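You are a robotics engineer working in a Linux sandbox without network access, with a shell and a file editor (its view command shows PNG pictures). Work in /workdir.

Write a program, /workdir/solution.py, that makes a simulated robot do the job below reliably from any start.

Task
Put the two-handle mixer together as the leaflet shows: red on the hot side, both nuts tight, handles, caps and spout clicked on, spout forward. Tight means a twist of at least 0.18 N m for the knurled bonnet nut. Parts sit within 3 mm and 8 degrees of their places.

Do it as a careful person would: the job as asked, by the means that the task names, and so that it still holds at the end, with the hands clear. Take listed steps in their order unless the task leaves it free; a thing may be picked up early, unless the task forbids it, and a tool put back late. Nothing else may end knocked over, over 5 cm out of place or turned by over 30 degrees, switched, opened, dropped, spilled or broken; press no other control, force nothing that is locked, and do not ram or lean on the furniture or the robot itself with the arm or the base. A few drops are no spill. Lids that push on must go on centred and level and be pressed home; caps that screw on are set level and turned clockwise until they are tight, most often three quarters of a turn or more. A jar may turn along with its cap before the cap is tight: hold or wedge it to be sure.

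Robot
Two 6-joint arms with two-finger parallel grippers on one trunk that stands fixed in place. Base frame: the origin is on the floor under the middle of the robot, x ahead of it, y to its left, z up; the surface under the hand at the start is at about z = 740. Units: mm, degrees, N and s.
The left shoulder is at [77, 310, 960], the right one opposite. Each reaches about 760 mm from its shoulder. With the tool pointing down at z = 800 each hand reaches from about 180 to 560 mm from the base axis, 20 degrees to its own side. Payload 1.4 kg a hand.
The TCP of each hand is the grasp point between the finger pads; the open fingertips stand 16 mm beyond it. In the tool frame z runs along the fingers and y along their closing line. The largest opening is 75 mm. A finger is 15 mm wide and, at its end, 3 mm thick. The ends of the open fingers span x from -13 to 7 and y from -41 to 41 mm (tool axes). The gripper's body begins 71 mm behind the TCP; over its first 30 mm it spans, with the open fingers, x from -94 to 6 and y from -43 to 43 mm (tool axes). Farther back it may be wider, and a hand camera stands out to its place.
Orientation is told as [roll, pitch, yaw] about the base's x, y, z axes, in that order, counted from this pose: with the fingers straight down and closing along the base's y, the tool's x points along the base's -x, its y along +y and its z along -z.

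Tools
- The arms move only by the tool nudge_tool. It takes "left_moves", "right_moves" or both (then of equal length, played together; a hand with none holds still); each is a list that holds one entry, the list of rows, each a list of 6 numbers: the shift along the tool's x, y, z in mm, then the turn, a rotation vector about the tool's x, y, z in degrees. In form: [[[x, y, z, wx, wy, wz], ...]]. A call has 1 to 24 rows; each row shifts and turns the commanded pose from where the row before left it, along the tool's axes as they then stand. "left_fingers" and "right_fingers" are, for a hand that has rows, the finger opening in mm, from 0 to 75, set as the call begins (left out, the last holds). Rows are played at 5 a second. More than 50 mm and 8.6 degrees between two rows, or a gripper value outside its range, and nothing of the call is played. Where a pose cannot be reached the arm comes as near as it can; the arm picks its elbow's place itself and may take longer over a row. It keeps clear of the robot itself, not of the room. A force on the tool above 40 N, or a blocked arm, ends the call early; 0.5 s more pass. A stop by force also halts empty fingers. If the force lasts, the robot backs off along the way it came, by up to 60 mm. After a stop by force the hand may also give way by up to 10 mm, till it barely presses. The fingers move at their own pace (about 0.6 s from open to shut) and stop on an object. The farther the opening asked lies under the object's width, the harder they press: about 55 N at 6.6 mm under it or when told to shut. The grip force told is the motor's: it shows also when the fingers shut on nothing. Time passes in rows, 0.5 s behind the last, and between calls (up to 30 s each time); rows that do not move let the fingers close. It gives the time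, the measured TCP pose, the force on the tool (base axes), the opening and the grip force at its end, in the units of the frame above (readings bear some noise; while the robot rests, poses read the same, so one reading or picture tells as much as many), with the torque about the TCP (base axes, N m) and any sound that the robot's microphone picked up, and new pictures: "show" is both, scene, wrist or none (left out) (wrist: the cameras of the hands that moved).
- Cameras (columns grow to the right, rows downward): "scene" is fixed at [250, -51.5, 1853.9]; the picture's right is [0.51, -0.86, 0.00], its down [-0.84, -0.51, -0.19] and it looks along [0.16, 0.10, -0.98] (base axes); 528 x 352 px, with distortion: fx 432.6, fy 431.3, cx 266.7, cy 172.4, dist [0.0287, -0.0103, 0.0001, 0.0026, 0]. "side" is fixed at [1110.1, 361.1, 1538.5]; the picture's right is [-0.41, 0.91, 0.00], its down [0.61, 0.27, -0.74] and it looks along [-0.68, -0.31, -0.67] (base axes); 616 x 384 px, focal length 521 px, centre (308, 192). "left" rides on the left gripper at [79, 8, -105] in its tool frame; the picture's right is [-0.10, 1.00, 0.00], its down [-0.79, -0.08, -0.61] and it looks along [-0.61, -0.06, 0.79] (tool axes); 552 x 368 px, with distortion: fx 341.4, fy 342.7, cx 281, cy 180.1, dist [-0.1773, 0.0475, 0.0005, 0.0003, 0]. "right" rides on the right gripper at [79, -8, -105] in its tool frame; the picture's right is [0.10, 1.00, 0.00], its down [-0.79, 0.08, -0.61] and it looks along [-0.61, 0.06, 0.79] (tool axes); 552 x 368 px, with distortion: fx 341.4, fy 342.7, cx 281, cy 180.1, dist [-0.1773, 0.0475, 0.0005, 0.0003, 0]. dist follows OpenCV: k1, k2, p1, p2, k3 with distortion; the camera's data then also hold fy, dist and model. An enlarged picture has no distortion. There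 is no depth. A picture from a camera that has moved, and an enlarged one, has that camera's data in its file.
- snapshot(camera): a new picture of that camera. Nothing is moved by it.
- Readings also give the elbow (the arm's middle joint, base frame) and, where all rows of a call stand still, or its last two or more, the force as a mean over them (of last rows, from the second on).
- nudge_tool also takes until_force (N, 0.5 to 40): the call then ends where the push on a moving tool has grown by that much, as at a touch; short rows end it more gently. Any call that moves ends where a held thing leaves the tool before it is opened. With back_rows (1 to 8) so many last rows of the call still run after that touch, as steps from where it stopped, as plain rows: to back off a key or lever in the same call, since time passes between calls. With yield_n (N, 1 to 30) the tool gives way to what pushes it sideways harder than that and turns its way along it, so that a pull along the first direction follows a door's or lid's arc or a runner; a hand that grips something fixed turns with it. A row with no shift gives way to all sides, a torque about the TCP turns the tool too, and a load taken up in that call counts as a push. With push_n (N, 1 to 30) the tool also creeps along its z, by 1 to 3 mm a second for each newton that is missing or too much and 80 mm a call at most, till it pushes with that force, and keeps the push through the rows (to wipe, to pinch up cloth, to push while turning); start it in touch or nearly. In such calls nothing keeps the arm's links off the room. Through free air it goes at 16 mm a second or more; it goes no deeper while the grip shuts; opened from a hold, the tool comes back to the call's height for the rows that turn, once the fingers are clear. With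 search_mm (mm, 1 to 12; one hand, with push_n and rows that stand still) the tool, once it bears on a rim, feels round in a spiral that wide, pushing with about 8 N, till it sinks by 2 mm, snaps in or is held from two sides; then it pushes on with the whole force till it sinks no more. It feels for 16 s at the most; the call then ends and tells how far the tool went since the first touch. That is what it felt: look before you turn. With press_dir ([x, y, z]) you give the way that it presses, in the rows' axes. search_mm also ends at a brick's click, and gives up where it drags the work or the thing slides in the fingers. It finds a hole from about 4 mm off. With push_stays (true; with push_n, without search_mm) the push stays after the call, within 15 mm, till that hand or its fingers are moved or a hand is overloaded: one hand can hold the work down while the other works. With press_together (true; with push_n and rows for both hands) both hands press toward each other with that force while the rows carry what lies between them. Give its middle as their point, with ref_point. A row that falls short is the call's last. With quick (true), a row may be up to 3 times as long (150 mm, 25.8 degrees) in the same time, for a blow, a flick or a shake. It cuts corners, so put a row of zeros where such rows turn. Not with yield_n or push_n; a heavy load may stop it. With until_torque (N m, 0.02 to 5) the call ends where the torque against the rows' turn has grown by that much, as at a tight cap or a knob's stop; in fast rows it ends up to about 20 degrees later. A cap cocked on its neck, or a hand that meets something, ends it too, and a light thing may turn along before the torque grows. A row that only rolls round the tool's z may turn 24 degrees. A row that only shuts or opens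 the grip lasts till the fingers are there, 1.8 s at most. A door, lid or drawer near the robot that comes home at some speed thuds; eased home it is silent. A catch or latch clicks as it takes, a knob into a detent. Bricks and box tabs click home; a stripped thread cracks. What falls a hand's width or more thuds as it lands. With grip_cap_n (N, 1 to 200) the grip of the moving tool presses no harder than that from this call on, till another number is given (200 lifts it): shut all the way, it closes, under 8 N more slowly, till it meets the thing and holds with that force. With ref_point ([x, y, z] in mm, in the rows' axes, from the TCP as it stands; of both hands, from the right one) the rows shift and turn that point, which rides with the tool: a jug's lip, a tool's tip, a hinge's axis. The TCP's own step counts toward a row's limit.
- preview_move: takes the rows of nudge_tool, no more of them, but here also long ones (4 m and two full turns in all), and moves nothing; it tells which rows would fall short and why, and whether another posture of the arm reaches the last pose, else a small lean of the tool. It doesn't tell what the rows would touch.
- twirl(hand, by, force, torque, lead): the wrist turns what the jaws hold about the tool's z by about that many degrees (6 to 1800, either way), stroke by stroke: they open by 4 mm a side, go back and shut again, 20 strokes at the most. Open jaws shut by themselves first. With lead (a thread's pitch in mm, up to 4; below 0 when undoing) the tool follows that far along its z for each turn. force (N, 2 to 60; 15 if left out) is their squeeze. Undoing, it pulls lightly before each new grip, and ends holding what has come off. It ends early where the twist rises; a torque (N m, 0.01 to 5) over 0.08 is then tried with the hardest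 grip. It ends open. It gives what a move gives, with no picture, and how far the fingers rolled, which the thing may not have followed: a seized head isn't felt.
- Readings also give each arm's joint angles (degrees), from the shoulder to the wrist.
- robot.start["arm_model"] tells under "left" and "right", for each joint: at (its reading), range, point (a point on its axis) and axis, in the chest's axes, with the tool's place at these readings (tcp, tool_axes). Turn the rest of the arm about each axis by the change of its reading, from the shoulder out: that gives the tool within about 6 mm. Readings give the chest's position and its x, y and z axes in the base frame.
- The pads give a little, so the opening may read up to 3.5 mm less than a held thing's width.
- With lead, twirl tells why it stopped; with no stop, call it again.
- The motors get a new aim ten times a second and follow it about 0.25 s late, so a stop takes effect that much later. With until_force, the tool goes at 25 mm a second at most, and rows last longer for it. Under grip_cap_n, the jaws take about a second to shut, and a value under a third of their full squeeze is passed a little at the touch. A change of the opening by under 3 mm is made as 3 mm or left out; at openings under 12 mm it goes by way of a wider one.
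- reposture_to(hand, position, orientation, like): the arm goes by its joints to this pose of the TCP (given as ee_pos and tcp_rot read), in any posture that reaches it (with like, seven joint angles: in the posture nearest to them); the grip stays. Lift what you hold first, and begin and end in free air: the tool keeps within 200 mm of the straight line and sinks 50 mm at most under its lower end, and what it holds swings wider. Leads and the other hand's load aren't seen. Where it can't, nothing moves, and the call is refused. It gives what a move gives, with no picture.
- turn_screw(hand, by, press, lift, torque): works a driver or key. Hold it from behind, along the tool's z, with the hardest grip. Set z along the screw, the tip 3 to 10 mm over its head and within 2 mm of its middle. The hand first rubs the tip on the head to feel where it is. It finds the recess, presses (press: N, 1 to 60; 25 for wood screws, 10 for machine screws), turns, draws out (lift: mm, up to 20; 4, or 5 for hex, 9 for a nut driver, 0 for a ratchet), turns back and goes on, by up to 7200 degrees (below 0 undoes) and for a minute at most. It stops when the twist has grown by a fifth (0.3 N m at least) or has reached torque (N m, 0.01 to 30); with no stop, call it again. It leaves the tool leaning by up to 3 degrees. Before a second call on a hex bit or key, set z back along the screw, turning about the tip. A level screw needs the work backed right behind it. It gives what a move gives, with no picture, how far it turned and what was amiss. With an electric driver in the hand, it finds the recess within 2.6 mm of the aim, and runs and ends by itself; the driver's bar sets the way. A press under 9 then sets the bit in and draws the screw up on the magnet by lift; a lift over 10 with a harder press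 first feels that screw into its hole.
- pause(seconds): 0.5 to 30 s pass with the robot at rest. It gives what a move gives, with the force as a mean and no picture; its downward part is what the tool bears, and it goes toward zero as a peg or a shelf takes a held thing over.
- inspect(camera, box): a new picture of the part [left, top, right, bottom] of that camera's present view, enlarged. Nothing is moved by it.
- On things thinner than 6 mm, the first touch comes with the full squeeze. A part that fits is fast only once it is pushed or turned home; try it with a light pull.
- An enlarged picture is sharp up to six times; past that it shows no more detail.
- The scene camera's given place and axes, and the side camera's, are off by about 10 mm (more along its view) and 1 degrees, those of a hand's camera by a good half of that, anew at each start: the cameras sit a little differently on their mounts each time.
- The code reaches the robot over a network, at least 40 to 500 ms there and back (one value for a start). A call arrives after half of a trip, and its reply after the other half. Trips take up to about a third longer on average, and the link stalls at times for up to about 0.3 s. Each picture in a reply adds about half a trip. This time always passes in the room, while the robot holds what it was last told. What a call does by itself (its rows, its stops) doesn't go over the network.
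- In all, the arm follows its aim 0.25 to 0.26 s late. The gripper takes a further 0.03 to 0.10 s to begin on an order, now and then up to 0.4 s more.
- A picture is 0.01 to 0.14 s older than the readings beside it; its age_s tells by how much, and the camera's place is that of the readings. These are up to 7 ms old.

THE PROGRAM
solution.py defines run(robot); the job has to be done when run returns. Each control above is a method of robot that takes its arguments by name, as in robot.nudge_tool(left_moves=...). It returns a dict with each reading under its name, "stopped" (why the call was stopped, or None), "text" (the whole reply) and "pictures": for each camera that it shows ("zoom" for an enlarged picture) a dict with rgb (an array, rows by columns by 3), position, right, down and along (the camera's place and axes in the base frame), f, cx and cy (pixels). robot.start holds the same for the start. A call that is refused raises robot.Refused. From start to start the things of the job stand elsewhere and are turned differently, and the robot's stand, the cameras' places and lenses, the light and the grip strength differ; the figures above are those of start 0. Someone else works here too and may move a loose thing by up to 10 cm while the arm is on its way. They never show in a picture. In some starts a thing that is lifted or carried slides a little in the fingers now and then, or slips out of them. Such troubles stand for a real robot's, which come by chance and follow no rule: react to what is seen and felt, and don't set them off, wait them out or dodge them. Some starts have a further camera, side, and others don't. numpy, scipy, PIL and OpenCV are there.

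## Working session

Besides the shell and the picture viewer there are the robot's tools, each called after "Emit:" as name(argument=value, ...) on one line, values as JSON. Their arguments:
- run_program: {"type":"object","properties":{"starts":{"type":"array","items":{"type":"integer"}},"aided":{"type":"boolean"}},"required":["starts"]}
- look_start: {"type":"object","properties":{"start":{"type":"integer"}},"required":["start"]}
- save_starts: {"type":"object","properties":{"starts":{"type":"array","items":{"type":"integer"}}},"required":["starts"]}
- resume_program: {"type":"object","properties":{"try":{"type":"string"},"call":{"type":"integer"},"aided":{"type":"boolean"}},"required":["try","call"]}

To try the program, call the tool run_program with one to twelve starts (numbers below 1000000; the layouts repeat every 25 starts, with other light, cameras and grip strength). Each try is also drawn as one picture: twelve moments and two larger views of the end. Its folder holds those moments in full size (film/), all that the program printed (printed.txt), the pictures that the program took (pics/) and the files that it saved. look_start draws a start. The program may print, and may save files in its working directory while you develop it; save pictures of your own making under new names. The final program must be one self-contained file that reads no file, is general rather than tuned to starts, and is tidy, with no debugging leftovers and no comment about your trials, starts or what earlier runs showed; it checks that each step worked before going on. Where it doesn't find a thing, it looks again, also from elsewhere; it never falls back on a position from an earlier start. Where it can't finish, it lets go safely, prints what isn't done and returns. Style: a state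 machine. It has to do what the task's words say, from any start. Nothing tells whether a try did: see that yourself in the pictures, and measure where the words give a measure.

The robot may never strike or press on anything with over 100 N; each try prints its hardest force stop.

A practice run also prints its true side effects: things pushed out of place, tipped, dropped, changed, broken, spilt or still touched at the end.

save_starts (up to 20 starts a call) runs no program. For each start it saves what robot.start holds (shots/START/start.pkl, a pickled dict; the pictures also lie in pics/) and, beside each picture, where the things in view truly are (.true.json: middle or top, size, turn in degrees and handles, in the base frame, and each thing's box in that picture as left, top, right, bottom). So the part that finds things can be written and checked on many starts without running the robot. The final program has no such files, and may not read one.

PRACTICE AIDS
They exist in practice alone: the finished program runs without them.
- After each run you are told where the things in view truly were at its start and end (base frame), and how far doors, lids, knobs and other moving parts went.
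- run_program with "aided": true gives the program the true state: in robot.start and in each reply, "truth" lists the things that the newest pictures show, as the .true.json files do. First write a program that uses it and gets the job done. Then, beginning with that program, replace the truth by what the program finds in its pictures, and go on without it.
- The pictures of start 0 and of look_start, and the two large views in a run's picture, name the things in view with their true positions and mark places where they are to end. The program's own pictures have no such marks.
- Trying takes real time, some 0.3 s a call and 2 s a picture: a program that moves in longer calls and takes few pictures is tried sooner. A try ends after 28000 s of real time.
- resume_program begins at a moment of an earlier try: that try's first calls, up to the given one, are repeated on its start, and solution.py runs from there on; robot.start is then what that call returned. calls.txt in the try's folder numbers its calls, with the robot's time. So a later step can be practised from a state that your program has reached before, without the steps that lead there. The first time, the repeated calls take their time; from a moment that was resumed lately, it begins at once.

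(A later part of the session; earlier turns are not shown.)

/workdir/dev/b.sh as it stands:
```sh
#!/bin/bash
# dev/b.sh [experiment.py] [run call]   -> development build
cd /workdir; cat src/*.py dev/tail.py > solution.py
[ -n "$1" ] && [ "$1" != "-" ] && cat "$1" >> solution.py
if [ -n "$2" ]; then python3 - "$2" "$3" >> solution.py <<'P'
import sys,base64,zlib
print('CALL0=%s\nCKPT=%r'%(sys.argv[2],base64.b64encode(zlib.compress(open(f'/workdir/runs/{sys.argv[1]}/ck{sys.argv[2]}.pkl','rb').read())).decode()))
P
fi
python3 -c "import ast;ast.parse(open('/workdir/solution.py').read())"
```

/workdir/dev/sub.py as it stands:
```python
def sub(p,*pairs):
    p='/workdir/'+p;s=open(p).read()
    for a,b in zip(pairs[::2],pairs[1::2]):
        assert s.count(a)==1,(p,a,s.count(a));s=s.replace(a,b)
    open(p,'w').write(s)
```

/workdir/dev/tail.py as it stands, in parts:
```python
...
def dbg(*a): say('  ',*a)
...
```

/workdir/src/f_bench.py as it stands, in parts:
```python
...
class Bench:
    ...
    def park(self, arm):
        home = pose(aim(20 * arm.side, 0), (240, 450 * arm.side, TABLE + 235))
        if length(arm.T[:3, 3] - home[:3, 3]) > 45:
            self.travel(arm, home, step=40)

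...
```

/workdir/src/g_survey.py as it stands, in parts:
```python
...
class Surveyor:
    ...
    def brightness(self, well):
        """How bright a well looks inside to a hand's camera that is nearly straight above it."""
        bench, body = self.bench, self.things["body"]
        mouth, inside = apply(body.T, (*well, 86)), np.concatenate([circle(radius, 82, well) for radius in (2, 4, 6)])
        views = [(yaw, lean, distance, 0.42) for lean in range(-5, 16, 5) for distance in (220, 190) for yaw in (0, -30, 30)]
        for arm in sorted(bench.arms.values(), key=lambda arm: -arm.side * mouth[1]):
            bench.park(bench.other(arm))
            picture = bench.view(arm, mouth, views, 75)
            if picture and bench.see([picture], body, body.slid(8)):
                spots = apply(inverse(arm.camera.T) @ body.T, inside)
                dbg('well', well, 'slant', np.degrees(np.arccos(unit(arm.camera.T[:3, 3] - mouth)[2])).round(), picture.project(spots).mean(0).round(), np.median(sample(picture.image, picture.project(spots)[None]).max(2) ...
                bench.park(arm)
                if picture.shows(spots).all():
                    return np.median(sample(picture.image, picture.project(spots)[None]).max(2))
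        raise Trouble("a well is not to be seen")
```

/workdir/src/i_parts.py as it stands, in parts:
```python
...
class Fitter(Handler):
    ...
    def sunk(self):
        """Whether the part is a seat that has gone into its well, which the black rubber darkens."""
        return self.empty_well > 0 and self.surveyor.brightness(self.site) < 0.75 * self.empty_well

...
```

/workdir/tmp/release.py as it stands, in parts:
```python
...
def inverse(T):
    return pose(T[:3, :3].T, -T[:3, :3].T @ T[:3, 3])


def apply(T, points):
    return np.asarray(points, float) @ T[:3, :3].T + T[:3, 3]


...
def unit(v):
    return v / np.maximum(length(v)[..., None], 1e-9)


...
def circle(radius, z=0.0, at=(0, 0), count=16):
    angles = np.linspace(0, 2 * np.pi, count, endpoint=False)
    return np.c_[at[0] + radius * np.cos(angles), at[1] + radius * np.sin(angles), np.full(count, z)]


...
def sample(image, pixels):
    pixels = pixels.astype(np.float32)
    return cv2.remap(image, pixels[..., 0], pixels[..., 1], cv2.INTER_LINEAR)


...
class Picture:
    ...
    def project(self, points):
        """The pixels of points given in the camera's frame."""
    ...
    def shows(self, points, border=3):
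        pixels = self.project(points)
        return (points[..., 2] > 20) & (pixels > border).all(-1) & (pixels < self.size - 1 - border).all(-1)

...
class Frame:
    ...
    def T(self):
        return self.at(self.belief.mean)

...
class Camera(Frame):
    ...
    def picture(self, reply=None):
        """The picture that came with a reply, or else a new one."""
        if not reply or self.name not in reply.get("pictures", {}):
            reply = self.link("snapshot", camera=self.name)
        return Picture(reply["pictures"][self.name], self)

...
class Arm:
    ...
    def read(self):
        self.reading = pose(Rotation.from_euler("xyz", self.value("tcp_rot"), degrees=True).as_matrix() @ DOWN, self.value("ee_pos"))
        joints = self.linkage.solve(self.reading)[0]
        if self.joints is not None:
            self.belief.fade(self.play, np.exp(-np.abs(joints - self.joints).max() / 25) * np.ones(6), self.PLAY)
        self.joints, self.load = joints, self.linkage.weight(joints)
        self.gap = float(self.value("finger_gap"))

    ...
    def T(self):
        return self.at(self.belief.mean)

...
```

```bash
cd /workdir; grep -n "def circle" -A6 src/*.py; grep -n "def sample" -A6 src/*.py; cat dev/sub.py
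python3 - <<'P'
exec(open('dev/sub.py').read())
sub('src/g_survey.py',
'''        """How bright a well looks inside to a hand's camera that is nearly straight above it."""
        bench, body = self.bench, self.things["body"]
        mouth, inside = apply(body.T, (*well, 86)), np.concatenate([circle(radius, 82, well) for radius in (2, 4, 6)])
''',
'''        """How bright the middle of a well looks to a hand's camera that is nearly straight above it."""
        bench, body = self.bench, self.things["body"]
        mouth, rings = apply(body.T, (*well, 86)), np.array([circle(1.5, height, well) for height in (78, 82, 86, 90)])
''',
'''                spots = apply(inverse(arm.camera.T) @ body.T, inside)
                dbg('well', well, 'slant', np.degrees(np.arccos(unit(arm.camera.T[:3, 3] - mouth)[2])).round(), picture.project(spots).mean(0).round(), np.median(sample(picture.image, picture.project(spots)[None]).max(2)))
                bench.park(arm)
                if picture.shows(spots).all():
                    return np.median(sample(picture.image, picture.project(spots)[None]).max(2))
''',
'''                spots = apply(inverse(arm.camera.T) @ body.T, np.concatenate(rings))
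                bench.park(arm)
                if picture.shows(spots).all():
                    levels = sample(picture.image, picture.project(spots).reshape(len(rings), -1, 2)).max(2)
                    dbg('well', well, np.median(levels, 1).round(), np.median(levels, 1).min())
                    return np.median(levels, 1).min()
''')
sub('src/i_parts.py','self.surveyor.brightness(self.site) < 0.75 * self.empty_well','self.surveyor.brightness(self.site) < 0.45 * self.empty_well')
P
cat src/gs_search.py
```

```text
src/b_shapes.py:9:def circle(radius, z=0.0, at=(0, 0), count=16):
src/b_shapes.py-10-    angles = np.linspace(0, 2 * np.pi, count, endpoint=False)
src/b_shapes.py-11-    return np.c_[at[0] + radius * np.cos(angles), at[1] + radius * np.sin(angles), np.full(count, z)]
src/b_shapes.py-12-
src/b_shapes.py-13-
src/b_shapes.py-14-def rounded(x, y, radii, z):
src/b_shapes.py-15-    """The outline of a rectangle of half sizes x and y with round corners."""
src/c_vision.py:5:def sample(image, pixels):
src/c_vision.py-6-    pixels = pixels.astype(np.float32)
src/c_vision.py-7-    return cv2.remap(image, pixels[..., 0], pixels[..., 1], cv2.INTER_LINEAR)
src/c_vision.py-8-
src/c_vision.py-9-
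src/c_vision.py-10-def edge_grain(image):
src/c_vision.py-11-    """The way the edges run at each pixel, as cosine and sine of twice their angle."""
def sub(p,*pairs):
    p='/workdir/'+p;s=open(p).read()
    for a,b in zip(pairs[::2],pairs[1::2]):
        assert s.count(a)==1,(p,a,s.count(a));s=s.replace(a,b)
    open(p,'w').write(s)


# ---------------------------------------------------------------- finding a part that has fallen

# The tilts at which each kind of part comes to rest.
RESTS = {"seat": [0, 90], "cartridge": [0, 84], "nut": [0, 90, 180], "bell": [0, 95, 180], "handle": [0, 40, 86, 180],
         "cap": [0, 62, 90, 180], "spout": [90], "rod": [88]}


class Searcher:
    """Finds a part that may lie any way up, on the table or on the mixer."""

    def __init__(self, surveyor, name, near):
        self.surveyor, self.bench, self.name, self.near = surveyor, surveyor.bench, name, near[:2]
        self.kind, self.shape = kind_of(name), SHAPES[kind_of(name)]
        self.standing = [self.bench.things.pop(name).T] if name in self.bench.things else []
        self.level = min(self.shape.ball[0][2], 12) + 3

    def errors(self, T, size):
        return about(self.shape.ball[0], [size, size, 3, 8, 8, 8], T[:3, :3].T) + 0.05 * np.eye(6)

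    def evidence(self, pictures):
        """A plan of where something stands out from its ground that is neither a known thing nor was there before."""
        plan, eye = Plan(pictures, self.level).image, pictures[0].camera.T[:3, 3]
        ground = cv2.resize(cv2.medianBlur(plan[::2, ::2].astype(np.uint8), 41), plan.shape[1::-1])
        changed = ramp(length(plan - Plan(self.surveyor.before.get(self.name, pictures), self.level).image), 20, 50)
        weight = (0.3 + 0.7 * changed) * cv2.erode((plan != 128).any(2).astype(np.uint8), np.ones((9, 9)))

        def shadow(*pieces):
            mask = np.zeros(EXTENT, np.uint8)
            for points in pieces:
                spots = eye + (points - eye) * (TABLE + self.level - eye[2]) / np.minimum(points[:, 2:] - eye[2], -20)
                cv2.fillConvexPoly(mask, cv2.convexHull((spots[:, :2] - CORNER)[:, ::-1].astype(np.int32)), 1)
            return cv2.dilate(mask, np.ones((5, 5))) > 0

        for thing in self.bench.things.values():
            skin = thing.skin[thing.skin[:, 2] > TABLE + 10] if thing.name in SOCKETS else thing.skin
            weight *= np.where(shadow(skin), changed * (thing.name not in STEPS), 1)
        for arm in self.bench.arms.values():
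            weight[shadow(*apply(arm.T, hand_shape(75, arm.side).faces[:-12]))] = 0
        return ramp(length(plan - ground), 25, 60) * weight

    def resting(self, R, place, eye):
        """The part's pose, turned by R, if its middle shows at a place of the plan."""
        spot, middle = np.r_[place, TABLE + self.level], self.shape.ball[0]
        rise = -((self.shape.skin - middle) @ R.T)[:, 2].min()
        for height in TABLE + np.array([49.5, 35.5, TRAY_FLOOR, 0]):
            there = eye + (spot - eye) * (height + rise - eye[2]) / (spot[2] - eye[2])
            if self.surveyor.footing(there[:2], 0)[0] >= height:
                return pose(R, there - R @ middle)

    def matches(self, pictures):
        """Where the part's shape, resting in some way, covers the evidence: (score, place, turn), the best first."""
        evidence = cv2.resize(self.evidence(pictures).astype(np.float32), None, fx=0.5, fy=0.5, interpolation=cv2.INTER_AREA)
        grid = np.moveaxis(np.indices(evidence.shape), 0, -1) * 2 + CORNER
        far = np.min([length(grid - place) for place in [self.near] + [T[:2, 3] for T in self.standing]], 0)
        turns = [rot((0, 0, yaw)) @ rot((0, tip, 0)) @ rot((0, 0, spin)) for tip in RESTS[self.kind]
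                 for yaw in range(0, 360, 15 if tip % 180 else 360) for spin in ((0, 180) if self.kind == "spout" else (0,))]
        found = []
        for R in turns:
            cover = np.zeros((91, 91), np.float32)
            cover[tuple(((self.shape.skin - self.shape.ball[0]) @ R[:2].T / 2).round().astype(int).T + 45)] = 1
            cover = cv2.morphologyEx(cover, cv2.MORPH_CLOSE, np.ones((3, 3)))
            rim = cv2.dilate(cover, np.ones((7, 7))) - cover
            score = cv2.filter2D(evidence, -1, cover / cover.sum() - 0.5 * rim / rim.sum()) / (1 + (far / 400) ** 2) + 0.2 * (far < 15)
            found += [(value, 2 * place - CORNER, R) for value, place in Plan.peaks(score, 0.05)[:4]]
        return sorted(found, key=lambda match: -match[0])

    def guesses(self, pictures):
        """For each of the likeliest places, the poses that fit the pictures' edges there."""
        camera, groups = pictures[0].camera, []
        back, (middle, radius) = inverse(camera.T), self.shape.ball
        for score, place, R in self.matches(pictures):
            group = next((group for group in groups if length(group[0][1] - place) < radius + 5), None)
            if group:
                group.append((score, place, R))
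            else:
                groups.append([(score, place, R)])
        ranked = []
        for group in groups[:5]:
            turns = [(place, R) for _, place, R in group[:20]] + [(group[0][1], rot((0, tip, 0))) for tip in RESTS[self.kind] if tip % 180 == 0]
            fits = []
            for place, R in turns:
                T = self.resting(R, place, camera.T[:3, 3])
                picture = min(pictures, key=lambda picture: length(picture.project(apply(back @ T, middle)) - picture.size / 2))
                fit = locate(picture, self.shape, back @ T, self.errors(T, 5), count=300)
                fits.append((fit.score, camera.T @ fit.T))
            poses = []
            for _, T in sorted(fits, key=lambda fit: -fit[0]):
                if all(length(T[:3, 2] - other[:3, 2]) > 0.4 or length(T[:3, 3] - other[:3, 3]) > 8 for other in poses):
                    poses.append(T)
            poses = poses[:7] + [T for T in poses[7:] if abs(T[2, 2]) > 0.95]
            ranked.append((max(fit[0] for fit in fits) + 0.4 * group[0][0], poses))
            dbg('guess', group[0][1], '%.2f %.2f' % (group[0][0], max(fit[0] for fit in fits)), [round(tilt(T)) for T in poses])
        return [poses for _, poses in sorted(ranked, key=lambda entry: -entry[0])[:3]]

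    def examine(self, poses, least):
        """Looks at a place with all cameras; enters the part in the pose that fits best, if that scores least. Gives its score."""
        bench, belief = self.bench, self.bench.belief
        points = np.concatenate([apply(T, self.shape.skin) for T in poses])
        bench.park_both()
        pictures = [bench.scene.close_up(points)]
        core = apply(poses[0], self.shape.skin[::len(self.shape.skin) // 12])
        watchers = [arm for arm in bench.arms.values() if bench.watch(arm, core, (), range(-120, 61, 15), (10, 20, 0, 30))]
        pictures += [arm.camera.close_up(points, 25) for arm in watchers]
        part = bench.things[self.name] = Thing(belief, self.name, self.shape, poses[0], np.zeros(6))
        before, results = belief.save(), []
        for T in poses:
            part.put(None, T, self.errors(T, 3))
            results.append((bench.see(pictures, part, least=0.2), T, belief.save()))
            belief.restore(before)
        score, part.base, after = max(results, key=lambda result: result[0])
        dbg('examine', [(round(tilt(T)), round(s, 2)) for s, T, _ in results], part.base[:3, 3].round())
        if score >= least:
            belief.restore(after)
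        else:
            del bench.things[self.name]
        return score

    def find(self, on_site):
        """Tries the likely places one by one, the part's own place in the mixer among them."""
        things, tried = self.bench.things, []
        for name in self.surveyor.doubtful & things.keys():
            if kind_of(name) != self.kind and things[name].parent is None:
                del things[name]
        for pictures in self.surveyor.looks():
            places = self.guesses(pictures)
            if not tried:
                for T in self.standing:
                    there = next((poses for poses in places if length(poses[0][:2, 3] - T[:2, 3]) < 20), [])
                    places = [[T] + there] + [poses for poses in places if poses is not there]
                places.insert(0 if length(on_site[0][:2, 3] - self.near) < 20 else len(places), on_site)
            for poses in places:
                tried.append((self.examine(poses, 0.5), poses))
                if self.name in things:
                    return True
            score, poses = max(tried, key=lambda entry: entry[0])
            if score > 0.36 and self.examine(poses, 0.33) >= 0.33:
                return True
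        return False
```

```bash
cd /workdir; dev/b.sh -; timeout 500 python3 tmp/m2.py 24 2>&1 | tail -5; cat dev/tail.py
```

```text
Trouble: the spout is not seen to be in its place.
GIVE UP spout
  grip rod left 0 25 87 35.6 True tilt 0
The mixer is put together.
189.21848368644714 2087

# ================================================================ development only
import resource,pickle,time,sys,os,base64,zlib
np.set_printoptions(precision=2,suppress=True,linewidth=200)
class Log:
    def __init__(s,robot):
        s.r=robot;s.log=[];s.start=robot.start;s.Refused=robot.Refused;s.n=globals().get('CALL0',0);s.t0=time.time()
    def __getattr__(s,name):
        f=getattr(s.r,name)
        def g(**kw):
            r=f(**kw);s.n+=1
            if 'truth' in r: s.truth=r['truth']
            odd=[l for l in r['text'].split('\n') if l and not l.startswith(('clock','left_','right_','chest','left joints','right joints')) ] if name not in('inspect','snapshot') else []
            odd=[l for l in odd if 'picture' not in l.lower() and 'truth' not in l and 'stops so far' not in l]
            if odd: print('   [%d] %s:'%(s.n,name),' | '.join(odd)[:330])
            s.log.append((s.n,name,kw,{k:v for k,v in r.items() if k not in('pictures','text','truth')}))
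            return r
        return g
LOG=None;VERBOSE=True
def dbg(*a): say('  ',*a)
def say(*a): print('%d'%LOG.n,*a,flush=True)
_locate=locate
def locate(picture,shape,expected,spread,blockers=(),**k):
    t=time.time();fit=_locate(picture,shape,expected,spread,blockers,**k);FITS.append((fit,blockers,expected,time.time()-t));return fit
FITS=[]
def overlay(picture,shape,T,blockers,name):
    im=cv2.resize(picture.raw,None,fx=1.5,fy=1.5,interpolation=cv2.INTER_CUBIC)
    for u in Outline(picture,shape,T,blockers).pixels: cv2.circle(im,tuple(int(v) for v in ((u+.5)*1.5-.5)*16),14,(255,0,255),-1,cv2.LINE_AA,4)
    if picture.camera.parent: im=im[::-1,::-1]
    cv2.imwrite('v%04d_%s.jpg'%(LOG.n,name.replace(' ','_')),im[...,::-1])
_pinit=Picture.__init__
def pinit(s,data,camera): _pinit(s,data,camera);s.raw=np.ascontiguousarray(data['rgb']);s.data={k:v for k,v in data.items() if k!='rgb'};s.n=LOG.n
Picture.__init__=pinit
_fit=Bench.fit
def fit_(s,picture,thing,*a):
    globals()['SUR']=0;r=_fit(s,picture,thing,*a);TRIED.append('%s%s:%.2f%s'%(picture.camera.name[0],'z' if picture.focal[0]>500 else '',FITS[-1][0].score,'' if r and SUR<10 else '(%.0f%s)'%(SUR,'' if r else 'x')));return r
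Bench.fit=fit_;TRIED=[]
_see=Bench.see
def see(s,pictures,thing,*a,**k):
    FITS.clear();TRIED.clear();before=thing.local;ok=_see(s,pictures,thing,*a,**k);n=len(pictures)
    if VERBOSE: say('  see',thing.name,'%.2f'%ok if ok else 'NO',' | '.join(' '.join(TRIED[i:i+n]) for i in range(0,len(TRIED),n)),'moved',untwist(inverse(before)@thing.local).round(1))
    for picture in pictures:
        T=inverse(picture.camera.T)@thing.T
        overlay(picture,thing.shape,T,s.blockers(picture,thing,T),picture.camera.name[0]+'_'+thing.name)
        with open('seen.pkl','ab') as f: pickle.dump(dict(n=picture.n,name=thing.name,ok=ok,score=ok,T=T,cam=picture.camera.T,data=picture.data,png=cv2.imencode('.jpg',picture.raw,[cv2.IMWRITE_JPEG_QUALITY,95])[1],
            gap=picture.camera.parent.gap if picture.camera.parent else None,mount=picture.camera.local,parent=getattr(thing.parent,'name',None),others={n:t.T for n,t in s.things.items()}),f)
    return ok
Bench.see=see;SUR=0
_sur=Belief.surprise
def sur(s,*a): globals()['SUR']=_sur(s,*a);return SUR
Belief.surprise=sur
def state(arm,T=None,tag=''):
    W=arm.T;r=arm.link.readings
    say(tag,arm.name[0],'t',r['clock'],W[:3,3].round(1),'' if T is None else 'e %s %s'%((W[:3,3]-T[:3,3]).round(1),rotvec(W[:3,:3]@T[:3,:3].T).round(1)),'F',arm.value('contact_force'),'M',arm.value('wrist_torque'),'dq',(arm.linkage.solve(arm.command)[0]-arm.joints).round(1),'gap',arm.gap,arm.value('gripper_force'))
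def truth(*names):
    for t in getattr(LOG,'truth',[]):
        if any(n in t['name'] for n in names): say('   truth',t['name'],t['centre'],t['yaw'],t['tilt'],t['foot_top_z'])
class _P(pickle.Pickler):
    def persistent_id(s,o):
        if o is LOG: return 'robot'
        if isinstance(o,Shape):
            for k,v in SHAPES.items():
                if v is o: return 'shape:'+k
        if isinstance(o,type) and o.__name__ in globals() and globals()[o.__name__] is o and o.__module__==Link.__module__: return 'class:'+o.__name__
        if isinstance(o,np.ndarray) and o.dtype==np.float32 and o.ndim==3: return 'img:1:1'
        if isinstance(o,np.ndarray) and o.dtype==np.uint8 and o.ndim==3: return 'img:%d:%d'%o.shape[:2]
class _U(pickle.Unpickler):
    def persistent_load(s,p):
        k=p.split(':');return LOG if p=='robot' else SHAPES[k[1]] if k[0]=='shape' else globals()[k[1]] if k[0]=='class' else np.zeros((int(k[1]),int(k[2]),3),np.uint8)
def checkpoint(job,tag=''):
    with open('ck%d.pkl'%LOG.n,'wb') as f: _P(f).dump(job)
    say('==',tag)
def restore():
    import io
    job=_U(io.BytesIO(zlib.decompress(base64.b64decode(CKPT)))).load()
    b=getattr(job,'bench',job)
    b.things['body'].shape=BODY
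    for c in ('green','teal'):
        if c in b.things: b.things[c].shape=tray_shape(c)
    if not isinstance(b.scene,Camera):
        b.link.heard=''
        for c,n in [(a.camera,a.name) for a in b.arms.values()]+[(b.scene,'scene')]:
            c.__class__=Camera;c.link=b.link;c.name=n;c.first=Picture(LOG.snapshot(camera=n)['pictures'][n],c)
    if getattr(job,'fitter',None): job.fitter.kind=KINDS[kind_of(job.fitter.name)]
    return job
def _wrap(name):
    f=getattr(Job,name)
    def g(s):
        s.next=name;s.bench.link.readings.pop('pictures',None)
        checkpoint(s,'%s %s t=%.0f real=%.0f cpu=%.0f mem=%d'%(name.upper(),s.todo[:1],s.bench.link.readings['clock'],time.time()-LOG.t0,time.process_time(),resource.getrusage(0).ru_maxrss/1024))
        return f(s)
    setattr(Job,name,g)
for _n,_f in list(vars(Job).items()):
    if callable(_f) and _f.__code__.co_argcount==1 and not _n.startswith('_'): _wrap(_n)
_tiles=Surveyor.tiles
def tiles(s):
    r=_tiles(s);cv2.imwrite('p%04d.jpg'%LOG.n,Plan(r,15).image[::-1,::-1,::-1].astype(np.uint8));return r
Surveyor.tiles=tiles
def resume(R):
    job=restore();job.run(getattr(job,job.next))
_run=globals().get('run')
def run(robot):
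    globals()['LOG']=Log(robot);out=sys.stdout
    class Tee:
        def write(s,t):
            open('log.txt','a').write(t)
        def flush(s): pass
    sys.stdout=Tee()
    try: (globals().get('main') or (resume if 'CKPT' in globals() else _run))(LOG)
    finally:
        sys.stdout=out;lines=open('log.txt').read().split('\n')
        print('\n'.join(l[:160] for l in lines if l.startswith(('Trouble','Not done','The mixer')))[-1500:])
        pickle.dump(LOG.log,open('log.pkl','wb'));print('calls',LOG.n,'real %.0f s cpu %.0f'%(time.time()-LOG.t0,time.process_time()))
```

Emit:
run_program(starts=[301,303,305,306,308,310,312,314,316,319])

```text
start 301: the program ran to its end; ended at 1473 s after 1121 calls; force stops 0; side effects: none; picture: runs/052_start301/film.png
truly, at the start (base frame, mm): faucet body middle [540.0, -10.0, 783.0], turned -99.0 degrees; rubber seat middle [396.0, 196.0, 745.0], turned 156.0 degrees; hot cartridge middle [600.0, 280.0, 775.0], turned -90.0 degrees; cover bell middle [525.0, 340.0, 768.0], turned -90.0 degrees; rubber seat middle [445.0, -330.0, 749.0], turned -90.0 degrees; cold cartridge middle [600.0, -265.0, 775.0], turned -90.0 degrees; cover bell middle [525.0, -210.0, 768.0], turned -90.0 degrees; drain lift rod middle [600.0, 210.0, 794.0], turned -90.0 degrees; knurled bonnet nut middle [450.0, 280.0, 752.0], turned -90.0 degrees; red banded handle middle [530.0, 185.0, 759.0], turned -111.0 degrees; hot index cap middle [418.0, 357.0, 752.0], turned -177.0 degrees; knurled bonnet nut middle [450.0, -270.0, 752.0], turned -90.0 degrees; blue banded handle middle [525.0, -290.0, 759.0], turned -90.0 degrees; cold index cap middle [404.0, -132.0, 748.0], turned -98.0 degrees; faucet spout middle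 [564.0, -335.0, 801.0], turned -90.0 degrees; faucet tray middle [525.0, 280.0, 754.0], turned -90.0 degrees
truly, at the end (base frame, mm): faucet body middle [314.0, 7.0, 783.0], turned -101.0 degrees; hot cartridge middle [329.0, 82.0, 833.0], turned -131.0 degrees; cover bell middle [329.0, 82.0, 816.0], turned -131.0 degrees; cold cartridge middle [300.0, -68.0, 833.0], turned -41.0 degrees; cover bell middle [300.0, -68.0, 816.0], turned -56.0 degrees; drain lift rod middle [339.0, 1.0, 842.0], turned -116.0 degrees; knurled bonnet nut middle [329.0, 82.0, 827.0], turned -140.0 degrees; red banded handle middle [329.0, 82.0, 864.0], turned -167.0 degrees; hot index cap middle [329.0, 82.0, 881.0], turned 143.0 degrees; blue banded handle middle [300.0, -68.0, 864.0], turned -115.0 degrees; cold index cap middle [300.0, -68.0, 881.0], turned -108.0 degrees; faucet spout middle [280.0, 14.0, 850.0], turned -101.0 degrees; faucet tray middle [524.0, 279.0, 754.0], turned -90.0 degrees; faucet fittings tray middle [522.0, -270.0, 754.0], turned -91.0 degrees
The mixer is put together.
calls 1121 real 3346 s cpu 226

start 303: the program ran to its end; ended at 1485 s after 1161 calls; force stops 0; side effects: none; picture: runs/052_start303/film.png
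truly, at the start (base frame, mm): faucet body middle [544.0, 4.0, 783.0], turned -119.0 degrees; rubber seat middle [378.0, 278.0, 745.0], turned -34.0 degrees; hot cartridge middle [600.0, 280.0, 775.0], turned -90.0 degrees; cover bell middle [525.0, 340.0, 768.0], turned -90.0 degrees; rubber seat middle [445.0, -330.0, 749.0], turned -90.0 degrees; cold cartridge middle [600.0, -265.0, 775.0], turned -90.0 degrees; cover bell middle [525.0, -210.0, 768.0], turned -90.0 degrees; drain lift rod middle [600.0, 210.0, 794.0], turned -90.0 degrees; knurled bonnet nut middle [375.0, 220.0, 748.0], turned 0.0 degrees; red banded handle middle [477.0, 245.0, 759.0], turned 153.0 degrees; hot index cap middle [290.0, 350.0, 748.0], turned 129.0 degrees; knurled bonnet nut middle [389.0, -168.0, 748.0], turned 163.0 degrees; blue banded handle middle [525.0, -290.0, 759.0], turned -90.0 degrees; cold index cap middle [457.0, -241.0, 752.0], turned 37.0 degrees; faucet spout middle [564.0, -335.0, 801.0], turned -90.0 degrees; faucet tray middle [525.0, 280.0, 754.0], turned -90.0 degrees
truly, at the end (base frame, mm): faucet body middle [303.0, -4.0, 783.0], turned -93.0 degrees; rubber seat middle [308.0, 72.0, 797.0], turned -80.0 degrees; hot cartridge middle [308.0, 71.0, 833.0], turned -133.0 degrees; cover bell middle [308.0, 72.0, 816.0], turned -133.0 degrees; rubber seat middle [298.0, -80.0, 797.0], turned -88.0 degrees; cold cartridge middle [298.0, -80.0, 833.0], turned -43.0 degrees; cover bell middle [299.0, -81.0, 816.0], turned -58.0 degrees; drain lift rod middle [325.0, -4.0, 842.0], turned -108.0 degrees; knurled bonnet nut middle [308.0, 72.0, 827.0], turned -36.0 degrees; red banded handle middle [308.0, 71.0, 864.0], turned 110.0 degrees; hot index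 cap middle [308.0, 71.0, 881.0], turned 71.0 degrees; knurled bonnet nut middle [299.0, -80.0, 827.0], turned -158.0 degrees; blue banded handle middle [298.0, -80.0, 864.0], turned -119.0 degrees; cold index cap middle [298.0, -80.0, 881.0], turned 70.0 degrees; faucet spout middle [269.0, -3.0, 850.0], turned -93.0 degrees; faucet tray middle [525.0, 280.0, 754.0], turned -90.0 degrees
The mixer is put together.
calls 1161 real 3464 s cpu 217

start 305: the program ran to its end; ended at 1791 s after 1170 calls; force stops 0; side effects: none; picture: runs/052_start305/film.png
truly, at the start (base frame, mm): faucet body middle [521.0, -7.0, 783.0], turned -95.0 degrees; rubber seat middle [442.0, 161.0, 745.0], turned 7.0 degrees; hot cartridge middle [600.0, 280.0, 775.0], turned -90.0 degrees; cover bell middle [525.0, 340.0, 768.0], turned -90.0 degrees; rubber seat middle [445.0, -330.0, 749.0], turned -90.0 degrees; cold cartridge middle [600.0, -265.0, 775.0], turned -90.0 degrees; cover bell middle [525.0, -210.0, 768.0], turned -90.0 degrees; drain lift rod middle [600.0, 210.0, 794.0], turned -90.0 degrees; knurled bonnet nut middle [450.0, 280.0, 752.0], turned -90.0 degrees; red banded handle middle [508.0, 186.0, 759.0], turned 44.0 degrees; hot index cap middle [343.0, 310.0, 748.0], turned -31.0 degrees; knurled bonnet nut middle [427.0, -252.0, 752.0], turned -9.0 degrees; blue banded handle middle [525.0, -290.0, 759.0], turned -90.0 degrees; cold index cap middle [384.0, -129.0, 748.0], turned 22.0 degrees; faucet spout middle [564.0, -335.0, 801.0], turned -90.0 degrees; faucet tray middle [525.0, 280.0, 754.0], turned -90.0 degrees
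truly, at the end (base frame, mm): faucet body middle [303.0, 17.0, 783.0], turned -103.0 degrees; rubber seat middle [321.0, 91.0, 797.0], turned 56.0 degrees; hot cartridge middle [320.0, 91.0, 833.0], turned -133.0 degrees; cover bell middle [321.0, 91.0, 816.0], turned -133.0 degrees; rubber seat middle [285.0, -57.0, 797.0], turned -88.0 degrees; cold cartridge middle [286.0, -57.0, 833.0], turned -43.0 degrees; cover bell middle [285.0, -58.0, 816.0], turned -57.0 degrees; drain lift rod middle [326.0, 10.0, 842.0], turned -118.0 degrees; knurled bonnet nut middle [321.0, 91.0, 827.0], turned -141.0 degrees; red banded handle middle [320.0, 91.0, 864.0], turned -15.0 degrees; hot index cap middle [320.0, 91.0, 881.0], turned -75.0 degrees; knurled bonnet nut middle [285.0, -57.0, 827.0], turned 30.0 degrees; blue banded handle middle [286.0, -57.0, 864.0], turned 16.0 degrees; cold index cap middle [286.0, -57.0, 881.0], turned 38.0 degrees; faucet spout middle [269.0, 25.0, 850.0], turned -103.0 degrees; faucet tray middle [525.0, 280.0, 754.0], turned -90.0 degrees
Trouble: the right hand was stopped on its way.
The mixer is put together.
calls 1170 real 3916 s cpu 253

start 306: the program ran to its end; ended at 2057 s after 1233 calls; force stops 0; side effects: none; picture: runs/052_start306/film.png
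truly, at the start (base frame, mm): faucet body middle [553.0, 19.0, 783.0], turned 78.0 degrees; rubber seat middle [377.0, 142.0, 745.0], turned -177.0 degrees; hot cartridge middle [600.0, 280.0, 775.0], turned -90.0 degrees; cover bell middle [525.0, 340.0, 768.0], turned -90.0 degrees; rubber seat middle [445.0, -330.0, 749.0], turned -90.0 degrees; cold cartridge middle [600.0, -265.0, 775.0], turned -90.0 degrees; cover bell middle [525.0, -210.0, 768.0], turned -90.0 degrees; drain lift rod middle [600.0, 210.0, 794.0], turned -90.0 degrees; knurled bonnet nut middle [381.0, 236.0, 748.0], turned 20.0 degrees; red banded handle middle [495.0, 233.0, 759.0], turned -60.0 degrees; hot index cap middle [344.0, 414.0, 748.0], turned 106.0 degrees; knurled bonnet nut middle [448.0, -281.0, 752.0], turned 8.0 degrees; blue banded handle middle [525.0, -290.0, 759.0], turned -90.0 degrees; cold index cap middle [395.0, -226.0, 750.0], turned 98.0 degrees; faucet spout middle [564.0, -335.0, 801.0], turned -90.0 degrees; faucet fittings tray middle [525.0, -270.0, 754.0], turned -90.0 degrees
truly, at the end (base frame, mm): faucet body middle [288.0, -5.0, 783.0], turned -87.0 degrees; rubber seat middle [285.0, 70.0, 797.0], turned 166.0 degrees; hot cartridge middle [284.0, 71.0, 833.0], turned -137.0 degrees; cover bell middle [283.0, 71.0, 816.0], turned -138.0 degrees; rubber seat middle [291.0, -81.0, 797.0], turned -92.0 degrees; cold cartridge middle [291.0, -81.0, 833.0], turned -48.0 degrees; cover bell middle [291.0, -81.0, 816.0], turned -62.0 degrees; drain lift rod middle [312.0, -5.0, 842.0], turned -93.0 degrees; knurled bonnet nut middle [284.0, 71.0, 827.0], turned -34.0 degrees; red banded handle middle [284.0, 71.0, 864.0], turned -92.0 degrees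; hot index cap middle [284.0, 71.0, 881.0], turned 44.0 degrees; knurled bonnet nut middle [291.0, -81.0, 827.0], turned 14.0 degrees; blue banded handle middle [291.0, -81.0, 864.0], turned -123.0 degrees; cold index cap middle [291.0, -81.0, 881.0], turned 141.0 degrees; faucet spout middle [253.0, -7.0, 850.0], turned -87.0 degrees; faucet tray middle [524.0, 280.0, 754.0], turned -90.0 degrees
The mixer is put together.
calls 1233 real 4343 s cpu 239

start 308: the program ran to its end; ended at 1600 s after 1162 calls; force stops 0; side effects: none; picture: runs/052_start308/film.png
truly, at the start (base frame, mm): faucet body middle [532.0, 11.0, 783.0], turned -82.0 degrees; rubber seat middle [375.0, 165.0, 745.0], turned 30.0 degrees; hot cartridge middle [618.0, 285.0, 775.0], turned -93.0 degrees; cover bell middle [546.0, 349.0, 768.0], turned -93.0 degrees; rubber seat middle [445.0, -330.0, 749.0], turned -90.0 degrees; cold cartridge middle [600.0, -265.0, 775.0], turned -90.0 degrees; cover bell middle [525.0, -210.0, 768.0], turned -90.0 degrees; drain lift rod middle [613.0, 215.0, 794.0], turned -93.0 degrees; knurled bonnet nut middle [453.0, 277.0, 752.0], turned 80.0 degrees; red banded handle middle [546.0, 200.0, 759.0], turned -170.0 degrees; hot index cap middle [453.0, 378.0, 752.0], turned 22.0 degrees; knurled bonnet nut middle [383.0, -297.0, 748.0], turned -100.0 degrees; blue banded handle middle [525.0, -290.0, 759.0], turned -90.0 degrees; cold index cap middle [464.0, -235.0, 752.0], turned 40.0 degrees; faucet spout middle [564.0, -335.0, 801.0], turned -90.0 degrees; faucet fittings tray middle [525.0, -270.0, 754.0], turned -90.0 degrees
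truly, at the end (base frame, mm): faucet body middle [309.0, -10.0, 783.0], turned -86.0 degrees; rubber seat middle [303.0, 65.0, 797.0], turned 15.0 degrees; hot cartridge middle [303.0, 65.0, 833.0], turned -140.0 degrees; cover bell middle [303.0, 66.0, 816.0], turned -140.0 degrees; cold cartridge middle [314.0, -86.0, 833.0], turned -46.0 degrees; cover bell middle [314.0, -86.0, 816.0], turned -61.0 degrees; drain lift rod middle [334.0, -10.0, 842.0], turned -104.0 degrees; knurled bonnet nut middle [303.0, 66.0, 827.0], turned 24.0 degrees; red banded handle middle [303.0, 65.0, 864.0], turned -141.0 degrees; hot index cap middle [303.0, 65.0, 881.0], turned -38.0 degrees; blue banded handle middle [314.0, -86.0, 864.0], turned -121.0 degrees; cold index cap middle [314.0, -86.0, 881.0], turned 70.0 degrees; faucet spout middle [274.0, -13.0, 850.0], turned -86.0 degrees; faucet fittings tray middle [522.0, -270.0, 754.0], turned -91.0 degrees; faucet tray middle [542.0, 289.0, 754.0], turned -94.0 degrees
The mixer is put together.
calls 1162 real 3592 s cpu 222

start 310: the program ran to its end; ended at 1447 s after 1136 calls; force stops 0; side effects: none; picture: runs/052_start310/film.png
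truly, at the start (base frame, mm): faucet body middle [527.0, 17.0, 783.0], turned -102.0 degrees; rubber seat middle [385.0, 189.0, 745.0], turned -92.0 degrees; hot cartridge middle [606.0, 278.0, 775.0], turned -91.0 degrees; cover bell middle [532.0, 339.0, 768.0], turned -91.0 degrees; rubber seat middle [445.0, -332.0, 749.0], turned -87.0 degrees; cold cartridge middle [597.0, -260.0, 775.0], turned -87.0 degrees; cover bell middle [519.0, -208.0, 768.0], turned -87.0 degrees; drain lift rod middle [605.0, 208.0, 794.0], turned -91.0 degrees; knurled bonnet nut middle [378.0, 283.0, 748.0], turned -65.0 degrees; red banded handle middle [530.0, 259.0, 759.0], turned -91.0 degrees; hot index cap middle [374.0, 426.0, 748.0], turned 28.0 degrees; knurled bonnet nut middle [466.0, -248.0, 752.0], turned 4.0 degrees; blue banded handle middle [523.0, -288.0, 759.0], turned -87.0 degrees; cold index cap middle [423.0, -191.0, 752.0], turned 7.0 degrees; faucet spout middle [564.0, -331.0, 801.0], turned -87.0 degrees; faucet fittings tray middle [522.0, -268.0, 754.0], turned -87.0 degrees
truly, at the end (base frame, mm): faucet body middle [303.0, 8.0, 783.0], turned -104.0 degrees; rubber seat middle [321.0, 81.0, 797.0], turned -122.0 degrees; hot cartridge middle [321.0, 81.0, 833.0], turned -135.0 degrees; cover bell middle [320.0, 81.0, 816.0], turned -135.0 degrees; rubber seat middle [283.0, -66.0, 797.0], turned 19.0 degrees; cold cartridge middle [283.0, -66.0, 833.0], turned -41.0 degrees; cover bell middle [284.0, -67.0, 816.0], turned -57.0 degrees; drain lift rod middle [326.0, 1.0, 842.0], turned -120.0 degrees; knurled bonnet nut middle [321.0, 81.0, 827.0], turned -118.0 degrees; red banded handle middle [321.0, 81.0, 864.0], turned -150.0 degrees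; hot index cap middle [321.0, 81.0, 881.0], turned -32.0 degrees; knurled bonnet nut middle [284.0, -66.0, 827.0], turned 74.0 degrees; blue banded handle middle [283.0, -66.0, 864.0], turned -118.0 degrees; cold index cap middle [283.0, -66.0, 881.0], turned 38.0 degrees; faucet spout middle [269.0, 16.0, 850.0], turned -104.0 degrees; faucet fittings tray middle [520.0, -268.0, 754.0], turned -88.0 degrees
The mixer is put together.
calls 1136 real 3373 s cpu 211

start 312: the program ran to its end; ended at 1424 s after 1104 calls; force stops 0; side effects: none; picture: runs/052_start312/film.png
truly, at the start (base frame, mm): faucet body middle [508.0, 3.0, 783.0], turned -87.0 degrees; rubber seat middle [423.0, 202.0, 749.0], turned 59.0 degrees; hot cartridge middle [600.0, 280.0, 775.0], turned -90.0 degrees; cover bell middle [525.0, 340.0, 768.0], turned -90.0 degrees; rubber seat middle [448.0, -320.0, 749.0], turned -92.0 degrees; cold cartridge middle [605.0, -260.0, 775.0], turned -92.0 degrees; cover bell middle [532.0, -202.0, 768.0], turned -92.0 degrees; drain lift rod middle [600.0, 210.0, 794.0], turned -90.0 degrees; knurled bonnet nut middle [429.0, 268.0, 752.0], turned -148.0 degrees; red banded handle middle [501.0, 224.0, 759.0], turned 103.0 degrees; hot index cap middle [326.0, 297.0, 748.0], turned 36.0 degrees; knurled bonnet nut middle [432.0, -257.0, 752.0], turned 108.0 degrees; blue banded handle middle [529.0, -282.0, 759.0], turned -92.0 degrees; cold index cap middle [396.0, -170.0, 748.0], turned -179.0 degrees; faucet spout middle [566.0, -329.0, 801.0], turned -92.0 degrees; faucet tray middle [525.0, 280.0, 754.0], turned -90.0 degrees
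truly, at the end (base frame, mm): faucet body middle [318.0, 8.0, 783.0], turned -76.0 degrees; rubber seat middle [300.0, 81.0, 797.0], turned 8.0 degrees; hot cartridge middle [300.0, 82.0, 833.0], turned -137.0 degrees; cover bell middle [299.0, 82.0, 816.0], turned -138.0 degrees; rubber seat middle [336.0, -66.0, 797.0], turned -94.0 degrees; cold cartridge middle [336.0, -65.0, 833.0], turned -50.0 degrees; cover bell middle [336.0, -66.0, 816.0], turned -63.0 degrees; drain lift rod middle [340.0, 14.0, 842.0], turned -92.0 degrees; knurled bonnet nut middle [300.0, 82.0, 827.0], turned 156.0 degrees; red banded handle middle [300.0, 82.0, 864.0], turned 70.0 degrees; hot index cap middle [300.0, 82.0, 881.0], turned -13.0 degrees; knurled bonnet nut middle [336.0, -66.0, 827.0], turned 142.0 degrees; blue banded handle middle [336.0, -65.0, 864.0], turned -124.0 degrees; cold index cap middle [336.0, -65.0, 881.0], turned -136.0 degrees; faucet spout middle [284.0, 0.0, 850.0], turned -76.0 degrees; faucet fittings tray middle [527.0, -261.0, 754.0], turned -92.0 degrees
The mixer is put together.
calls 1104 real 3349 s cpu 219

start 314: the program ran to its end; ended at 2059 s after 1239 calls; force stops 0; side effects: none; picture: runs/052_start314/film.png
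truly, at the start (base frame, mm): faucet body middle [541.0, 12.0, 783.0], turned 75.0 degrees; rubber seat middle [429.0, 140.0, 745.0], turned 68.0 degrees; hot cartridge middle [600.0, 280.0, 775.0], turned -90.0 degrees; cover bell middle [525.0, 340.0, 768.0], turned -90.0 degrees; rubber seat middle [445.0, -330.0, 749.0], turned -90.0 degrees; cold cartridge middle [600.0, -265.0, 775.0], turned -90.0 degrees; cover bell middle [525.0, -210.0, 768.0], turned -90.0 degrees; drain lift rod middle [600.0, 210.0, 794.0], turned -90.0 degrees; knurled bonnet nut middle [381.0, 188.0, 748.0], turned -176.0 degrees; red banded handle middle [508.0, 219.0, 759.0], turned -136.0 degrees; hot index cap middle [364.0, 393.0, 748.0], turned 122.0 degrees; knurled bonnet nut middle [450.0, -270.0, 752.0], turned -90.0 degrees; blue banded handle middle [525.0, -290.0, 759.0], turned -90.0 degrees; cold index cap middle [384.0, -196.0, 748.0], turned -84.0 degrees; faucet spout middle [564.0, -335.0, 801.0], turned -90.0 degrees; faucet tray middle [525.0, 280.0, 754.0], turned -90.0 degrees
truly, at the end (base frame, mm): faucet body middle [302.0, -8.0, 783.0], turned -85.0 degrees; rubber seat middle [296.0, 68.0, 797.0], turned 82.0 degrees; hot cartridge middle [296.0, 68.0, 833.0], turned -136.0 degrees; cover bell middle [295.0, 68.0, 816.0], turned -139.0 degrees; rubber seat middle [308.0, -83.0, 797.0], turned -90.0 degrees; cold cartridge middle [308.0, -83.0, 833.0], turned -46.0 degrees; cover bell middle [308.0, -83.0, 816.0], turned -32.0 degrees; drain lift rod middle [324.0, -7.0, 842.0], turned -101.0 degrees; knurled bonnet nut middle [295.0, 68.0, 827.0], turned 141.0 degrees; red banded handle middle [296.0, 68.0, 864.0], turned -168.0 degrees; hot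 index cap middle [296.0, 68.0, 881.0], turned 59.0 degrees; knurled bonnet nut middle [308.0, -83.0, 827.0], turned -54.0 degrees; blue banded handle middle [308.0, -83.0, 864.0], turned -121.0 degrees; cold index cap middle [308.0, -83.0, 881.0], turned -55.0 degrees; faucet spout middle [267.0, -10.0, 850.0], turned -85.0 degrees; faucet fittings tray middle [523.0, -270.0, 754.0], turned -90.0 degrees
Trouble: the cold bell is not where it was.
The mixer is put together.
calls 1239 real 4348 s cpu 260

start 316: the program ran to its end; ended at 1903 s after 1253 calls; force stops 0; side effects: none; picture: runs/052_start316/film.png
truly, at the start (base frame, mm): faucet body middle [553.0, -110.0, 783.0], turned -147.0 degrees; rubber seat middle [474.0, 152.0, 749.0], turned -43.0 degrees; hot cartridge middle [650.0, 180.0, 775.0], turned -90.0 degrees; cover bell middle [575.0, 240.0, 768.0], turned -90.0 degrees; rubber seat middle [478.0, -419.0, 749.0], turned -94.0 degrees; cold cartridge middle [637.0, -365.0, 775.0], turned -94.0 degrees; cover bell middle [566.0, -305.0, 768.0], turned -94.0 degrees; drain lift rod middle [650.0, 110.0, 794.0], turned -90.0 degrees; knurled bonnet nut middle [427.0, 76.0, 748.0], turned 133.0 degrees; red banded handle middle [510.0, 48.0, 755.0], turned -7.0 degrees; hot index cap middle [417.0, 303.0, 748.0], turned 18.0 degrees; knurled bonnet nut middle [487.0, -360.0, 752.0], turned -94.0 degrees; blue banded handle middle [561.0, -385.0, 759.0], turned -94.0 degrees; cold index cap middle [499.0, -267.0, 752.0], turned 49.0 degrees; faucet spout middle [596.0, -432.0, 801.0], turned -94.0 degrees; faucet tray middle [575.0, 180.0, 754.0], turned -90.0 degrees
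truly, at the end (base frame, mm): faucet body middle [289.0, -42.0, 783.0], turned -92.0 degrees; rubber seat middle [293.0, 34.0, 797.0], turned -97.0 degrees; hot cartridge middle [293.0, 33.0, 833.0], turned -127.0 degrees; cover bell middle [292.0, 34.0, 816.0], turned -143.0 degrees; rubber seat middle [285.0, -118.0, 797.0], turned 3.0 degrees; cold cartridge middle [286.0, -118.0, 833.0], turned -57.0 degrees; cover bell middle [286.0, -118.0, 816.0], turned -57.0 degrees; drain lift rod middle [313.0, -44.0, 842.0], turned -87.0 degrees; knurled bonnet nut middle [292.0, 34.0, 827.0], turned 88.0 degrees; red banded handle middle [293.0, 33.0, 864.0], turned 22.0 degrees; hot index cap middle [293.0, 33.0, 881.0], turned -36.0 degrees; knurled bonnet nut middle [286.0, -118.0, 827.0], turned -98.0 degrees; blue banded handle middle [286.0, -118.0, 864.0], turned -131.0 degrees; cold index cap middle [286.0, -118.0, 881.0], turned -2.0 degrees; faucet spout middle [254.0, -41.0, 850.0], turned -92.0 degrees; faucet fittings tray middle [559.0, -363.0, 754.0], turned -94.0 degrees
Trouble: the right hand was stopped on its way.
The mixer is put together.
calls 1253 real 4233 s cpu 248

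start 319: the program ran to its end; ended at 1895 s after 1304 calls; force stops 0; side effects: none; picture: runs/052_start319/film.png
truly, at the start (base frame, mm): faucet body middle [529.0, -125.0, 783.0], turned -151.0 degrees; rubber seat middle [434.0, 142.0, 749.0], turned 104.0 degrees; hot cartridge middle [600.0, 180.0, 775.0], turned -90.0 degrees; cover bell middle [525.0, 240.0, 768.0], turned -90.0 degrees; rubber seat middle [446.0, -427.0, 749.0], turned -91.0 degrees; cold cartridge middle [602.0, -363.0, 775.0], turned -91.0 degrees; cover bell middle [527.0, -308.0, 768.0], turned -91.0 degrees; drain lift rod middle [600.0, 110.0, 794.0], turned -90.0 degrees; knurled bonnet nut middle [377.0, 92.0, 748.0], turned -147.0 degrees; red banded handle middle [525.0, 160.0, 759.0], turned -90.0 degrees; hot index cap middle [362.0, 327.0, 748.0], turned -22.0 degrees; knurled bonnet nut middle [430.0, -288.0, 752.0], turned 164.0 degrees; blue banded handle middle [526.0, -388.0, 759.0], turned -91.0 degrees; cold index cap middle [383.0, -366.0, 748.0], turned 106.0 degrees; faucet spout middle [565.0, -433.0, 801.0], turned -91.0 degrees; faucet tray middle [525.0, 180.0, 754.0], turned -90.0 degrees
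truly, at the end (base frame, mm): faucet body middle [272.0, -53.0, 783.0], turned -95.0 degrees; rubber seat middle [277.0, 23.0, 797.0], turned 53.0 degrees; hot cartridge middle [278.0, 22.0, 833.0], turned -130.0 degrees; cover bell middle [277.0, 23.0, 816.0], turned -144.0 degrees; rubber seat middle [266.0, -129.0, 797.0], turned 17.0 degrees; cold cartridge middle [266.0, -129.0, 833.0], turned -46.0 degrees; cover bell middle [267.0, -129.0, 816.0], turned -44.0 degrees; drain lift rod middle [600.0, 110.0, 794.0], turned -90.0 degrees; red banded handle middle [278.0, 22.0, 864.0], turned -160.0 degrees; hot index cap middle [362.0, 329.0, 748.0], turned -22.0 degrees; blue banded handle middle [266.0, -129.0, 864.0], turned -120.0 degrees; cold index cap middle [383.0, -366.0, 748.0], turned 106.0 degrees; faucet spout middle [565.0, -433.0, 801.0], turned -90.0 degrees; faucet fittings tray middle [526.0, -368.0, 754.0], turned -91.0 degrees
Trouble: the fingers did not close cleanly on the hot seat.
Trouble: the fingers did not close cleanly on the hot cap.
Trouble: the fingers did not close cleanly on the hot cap.
Trouble: the fingers did not close cleanly on the hot cap.
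Trouble: the fingers did not close cleanly on the hot cap.
Trouble: the fingers did not close cleanly on the hot cap.
Trouble: the fingers did not close cleanly on the hot cap.
Trouble: the fingers did not close cleanly on the hot cap.
Trouble: the fingers did not close cleanly on the hot cap.
Trouble: the fingers did not close cleanly on the hot cap.
Trouble: the fingers did not close cleanly on the hot cap.
Not done: hot cap, cold cap, spout, rod.
calls 1304 real 3878 s cpu 336
```

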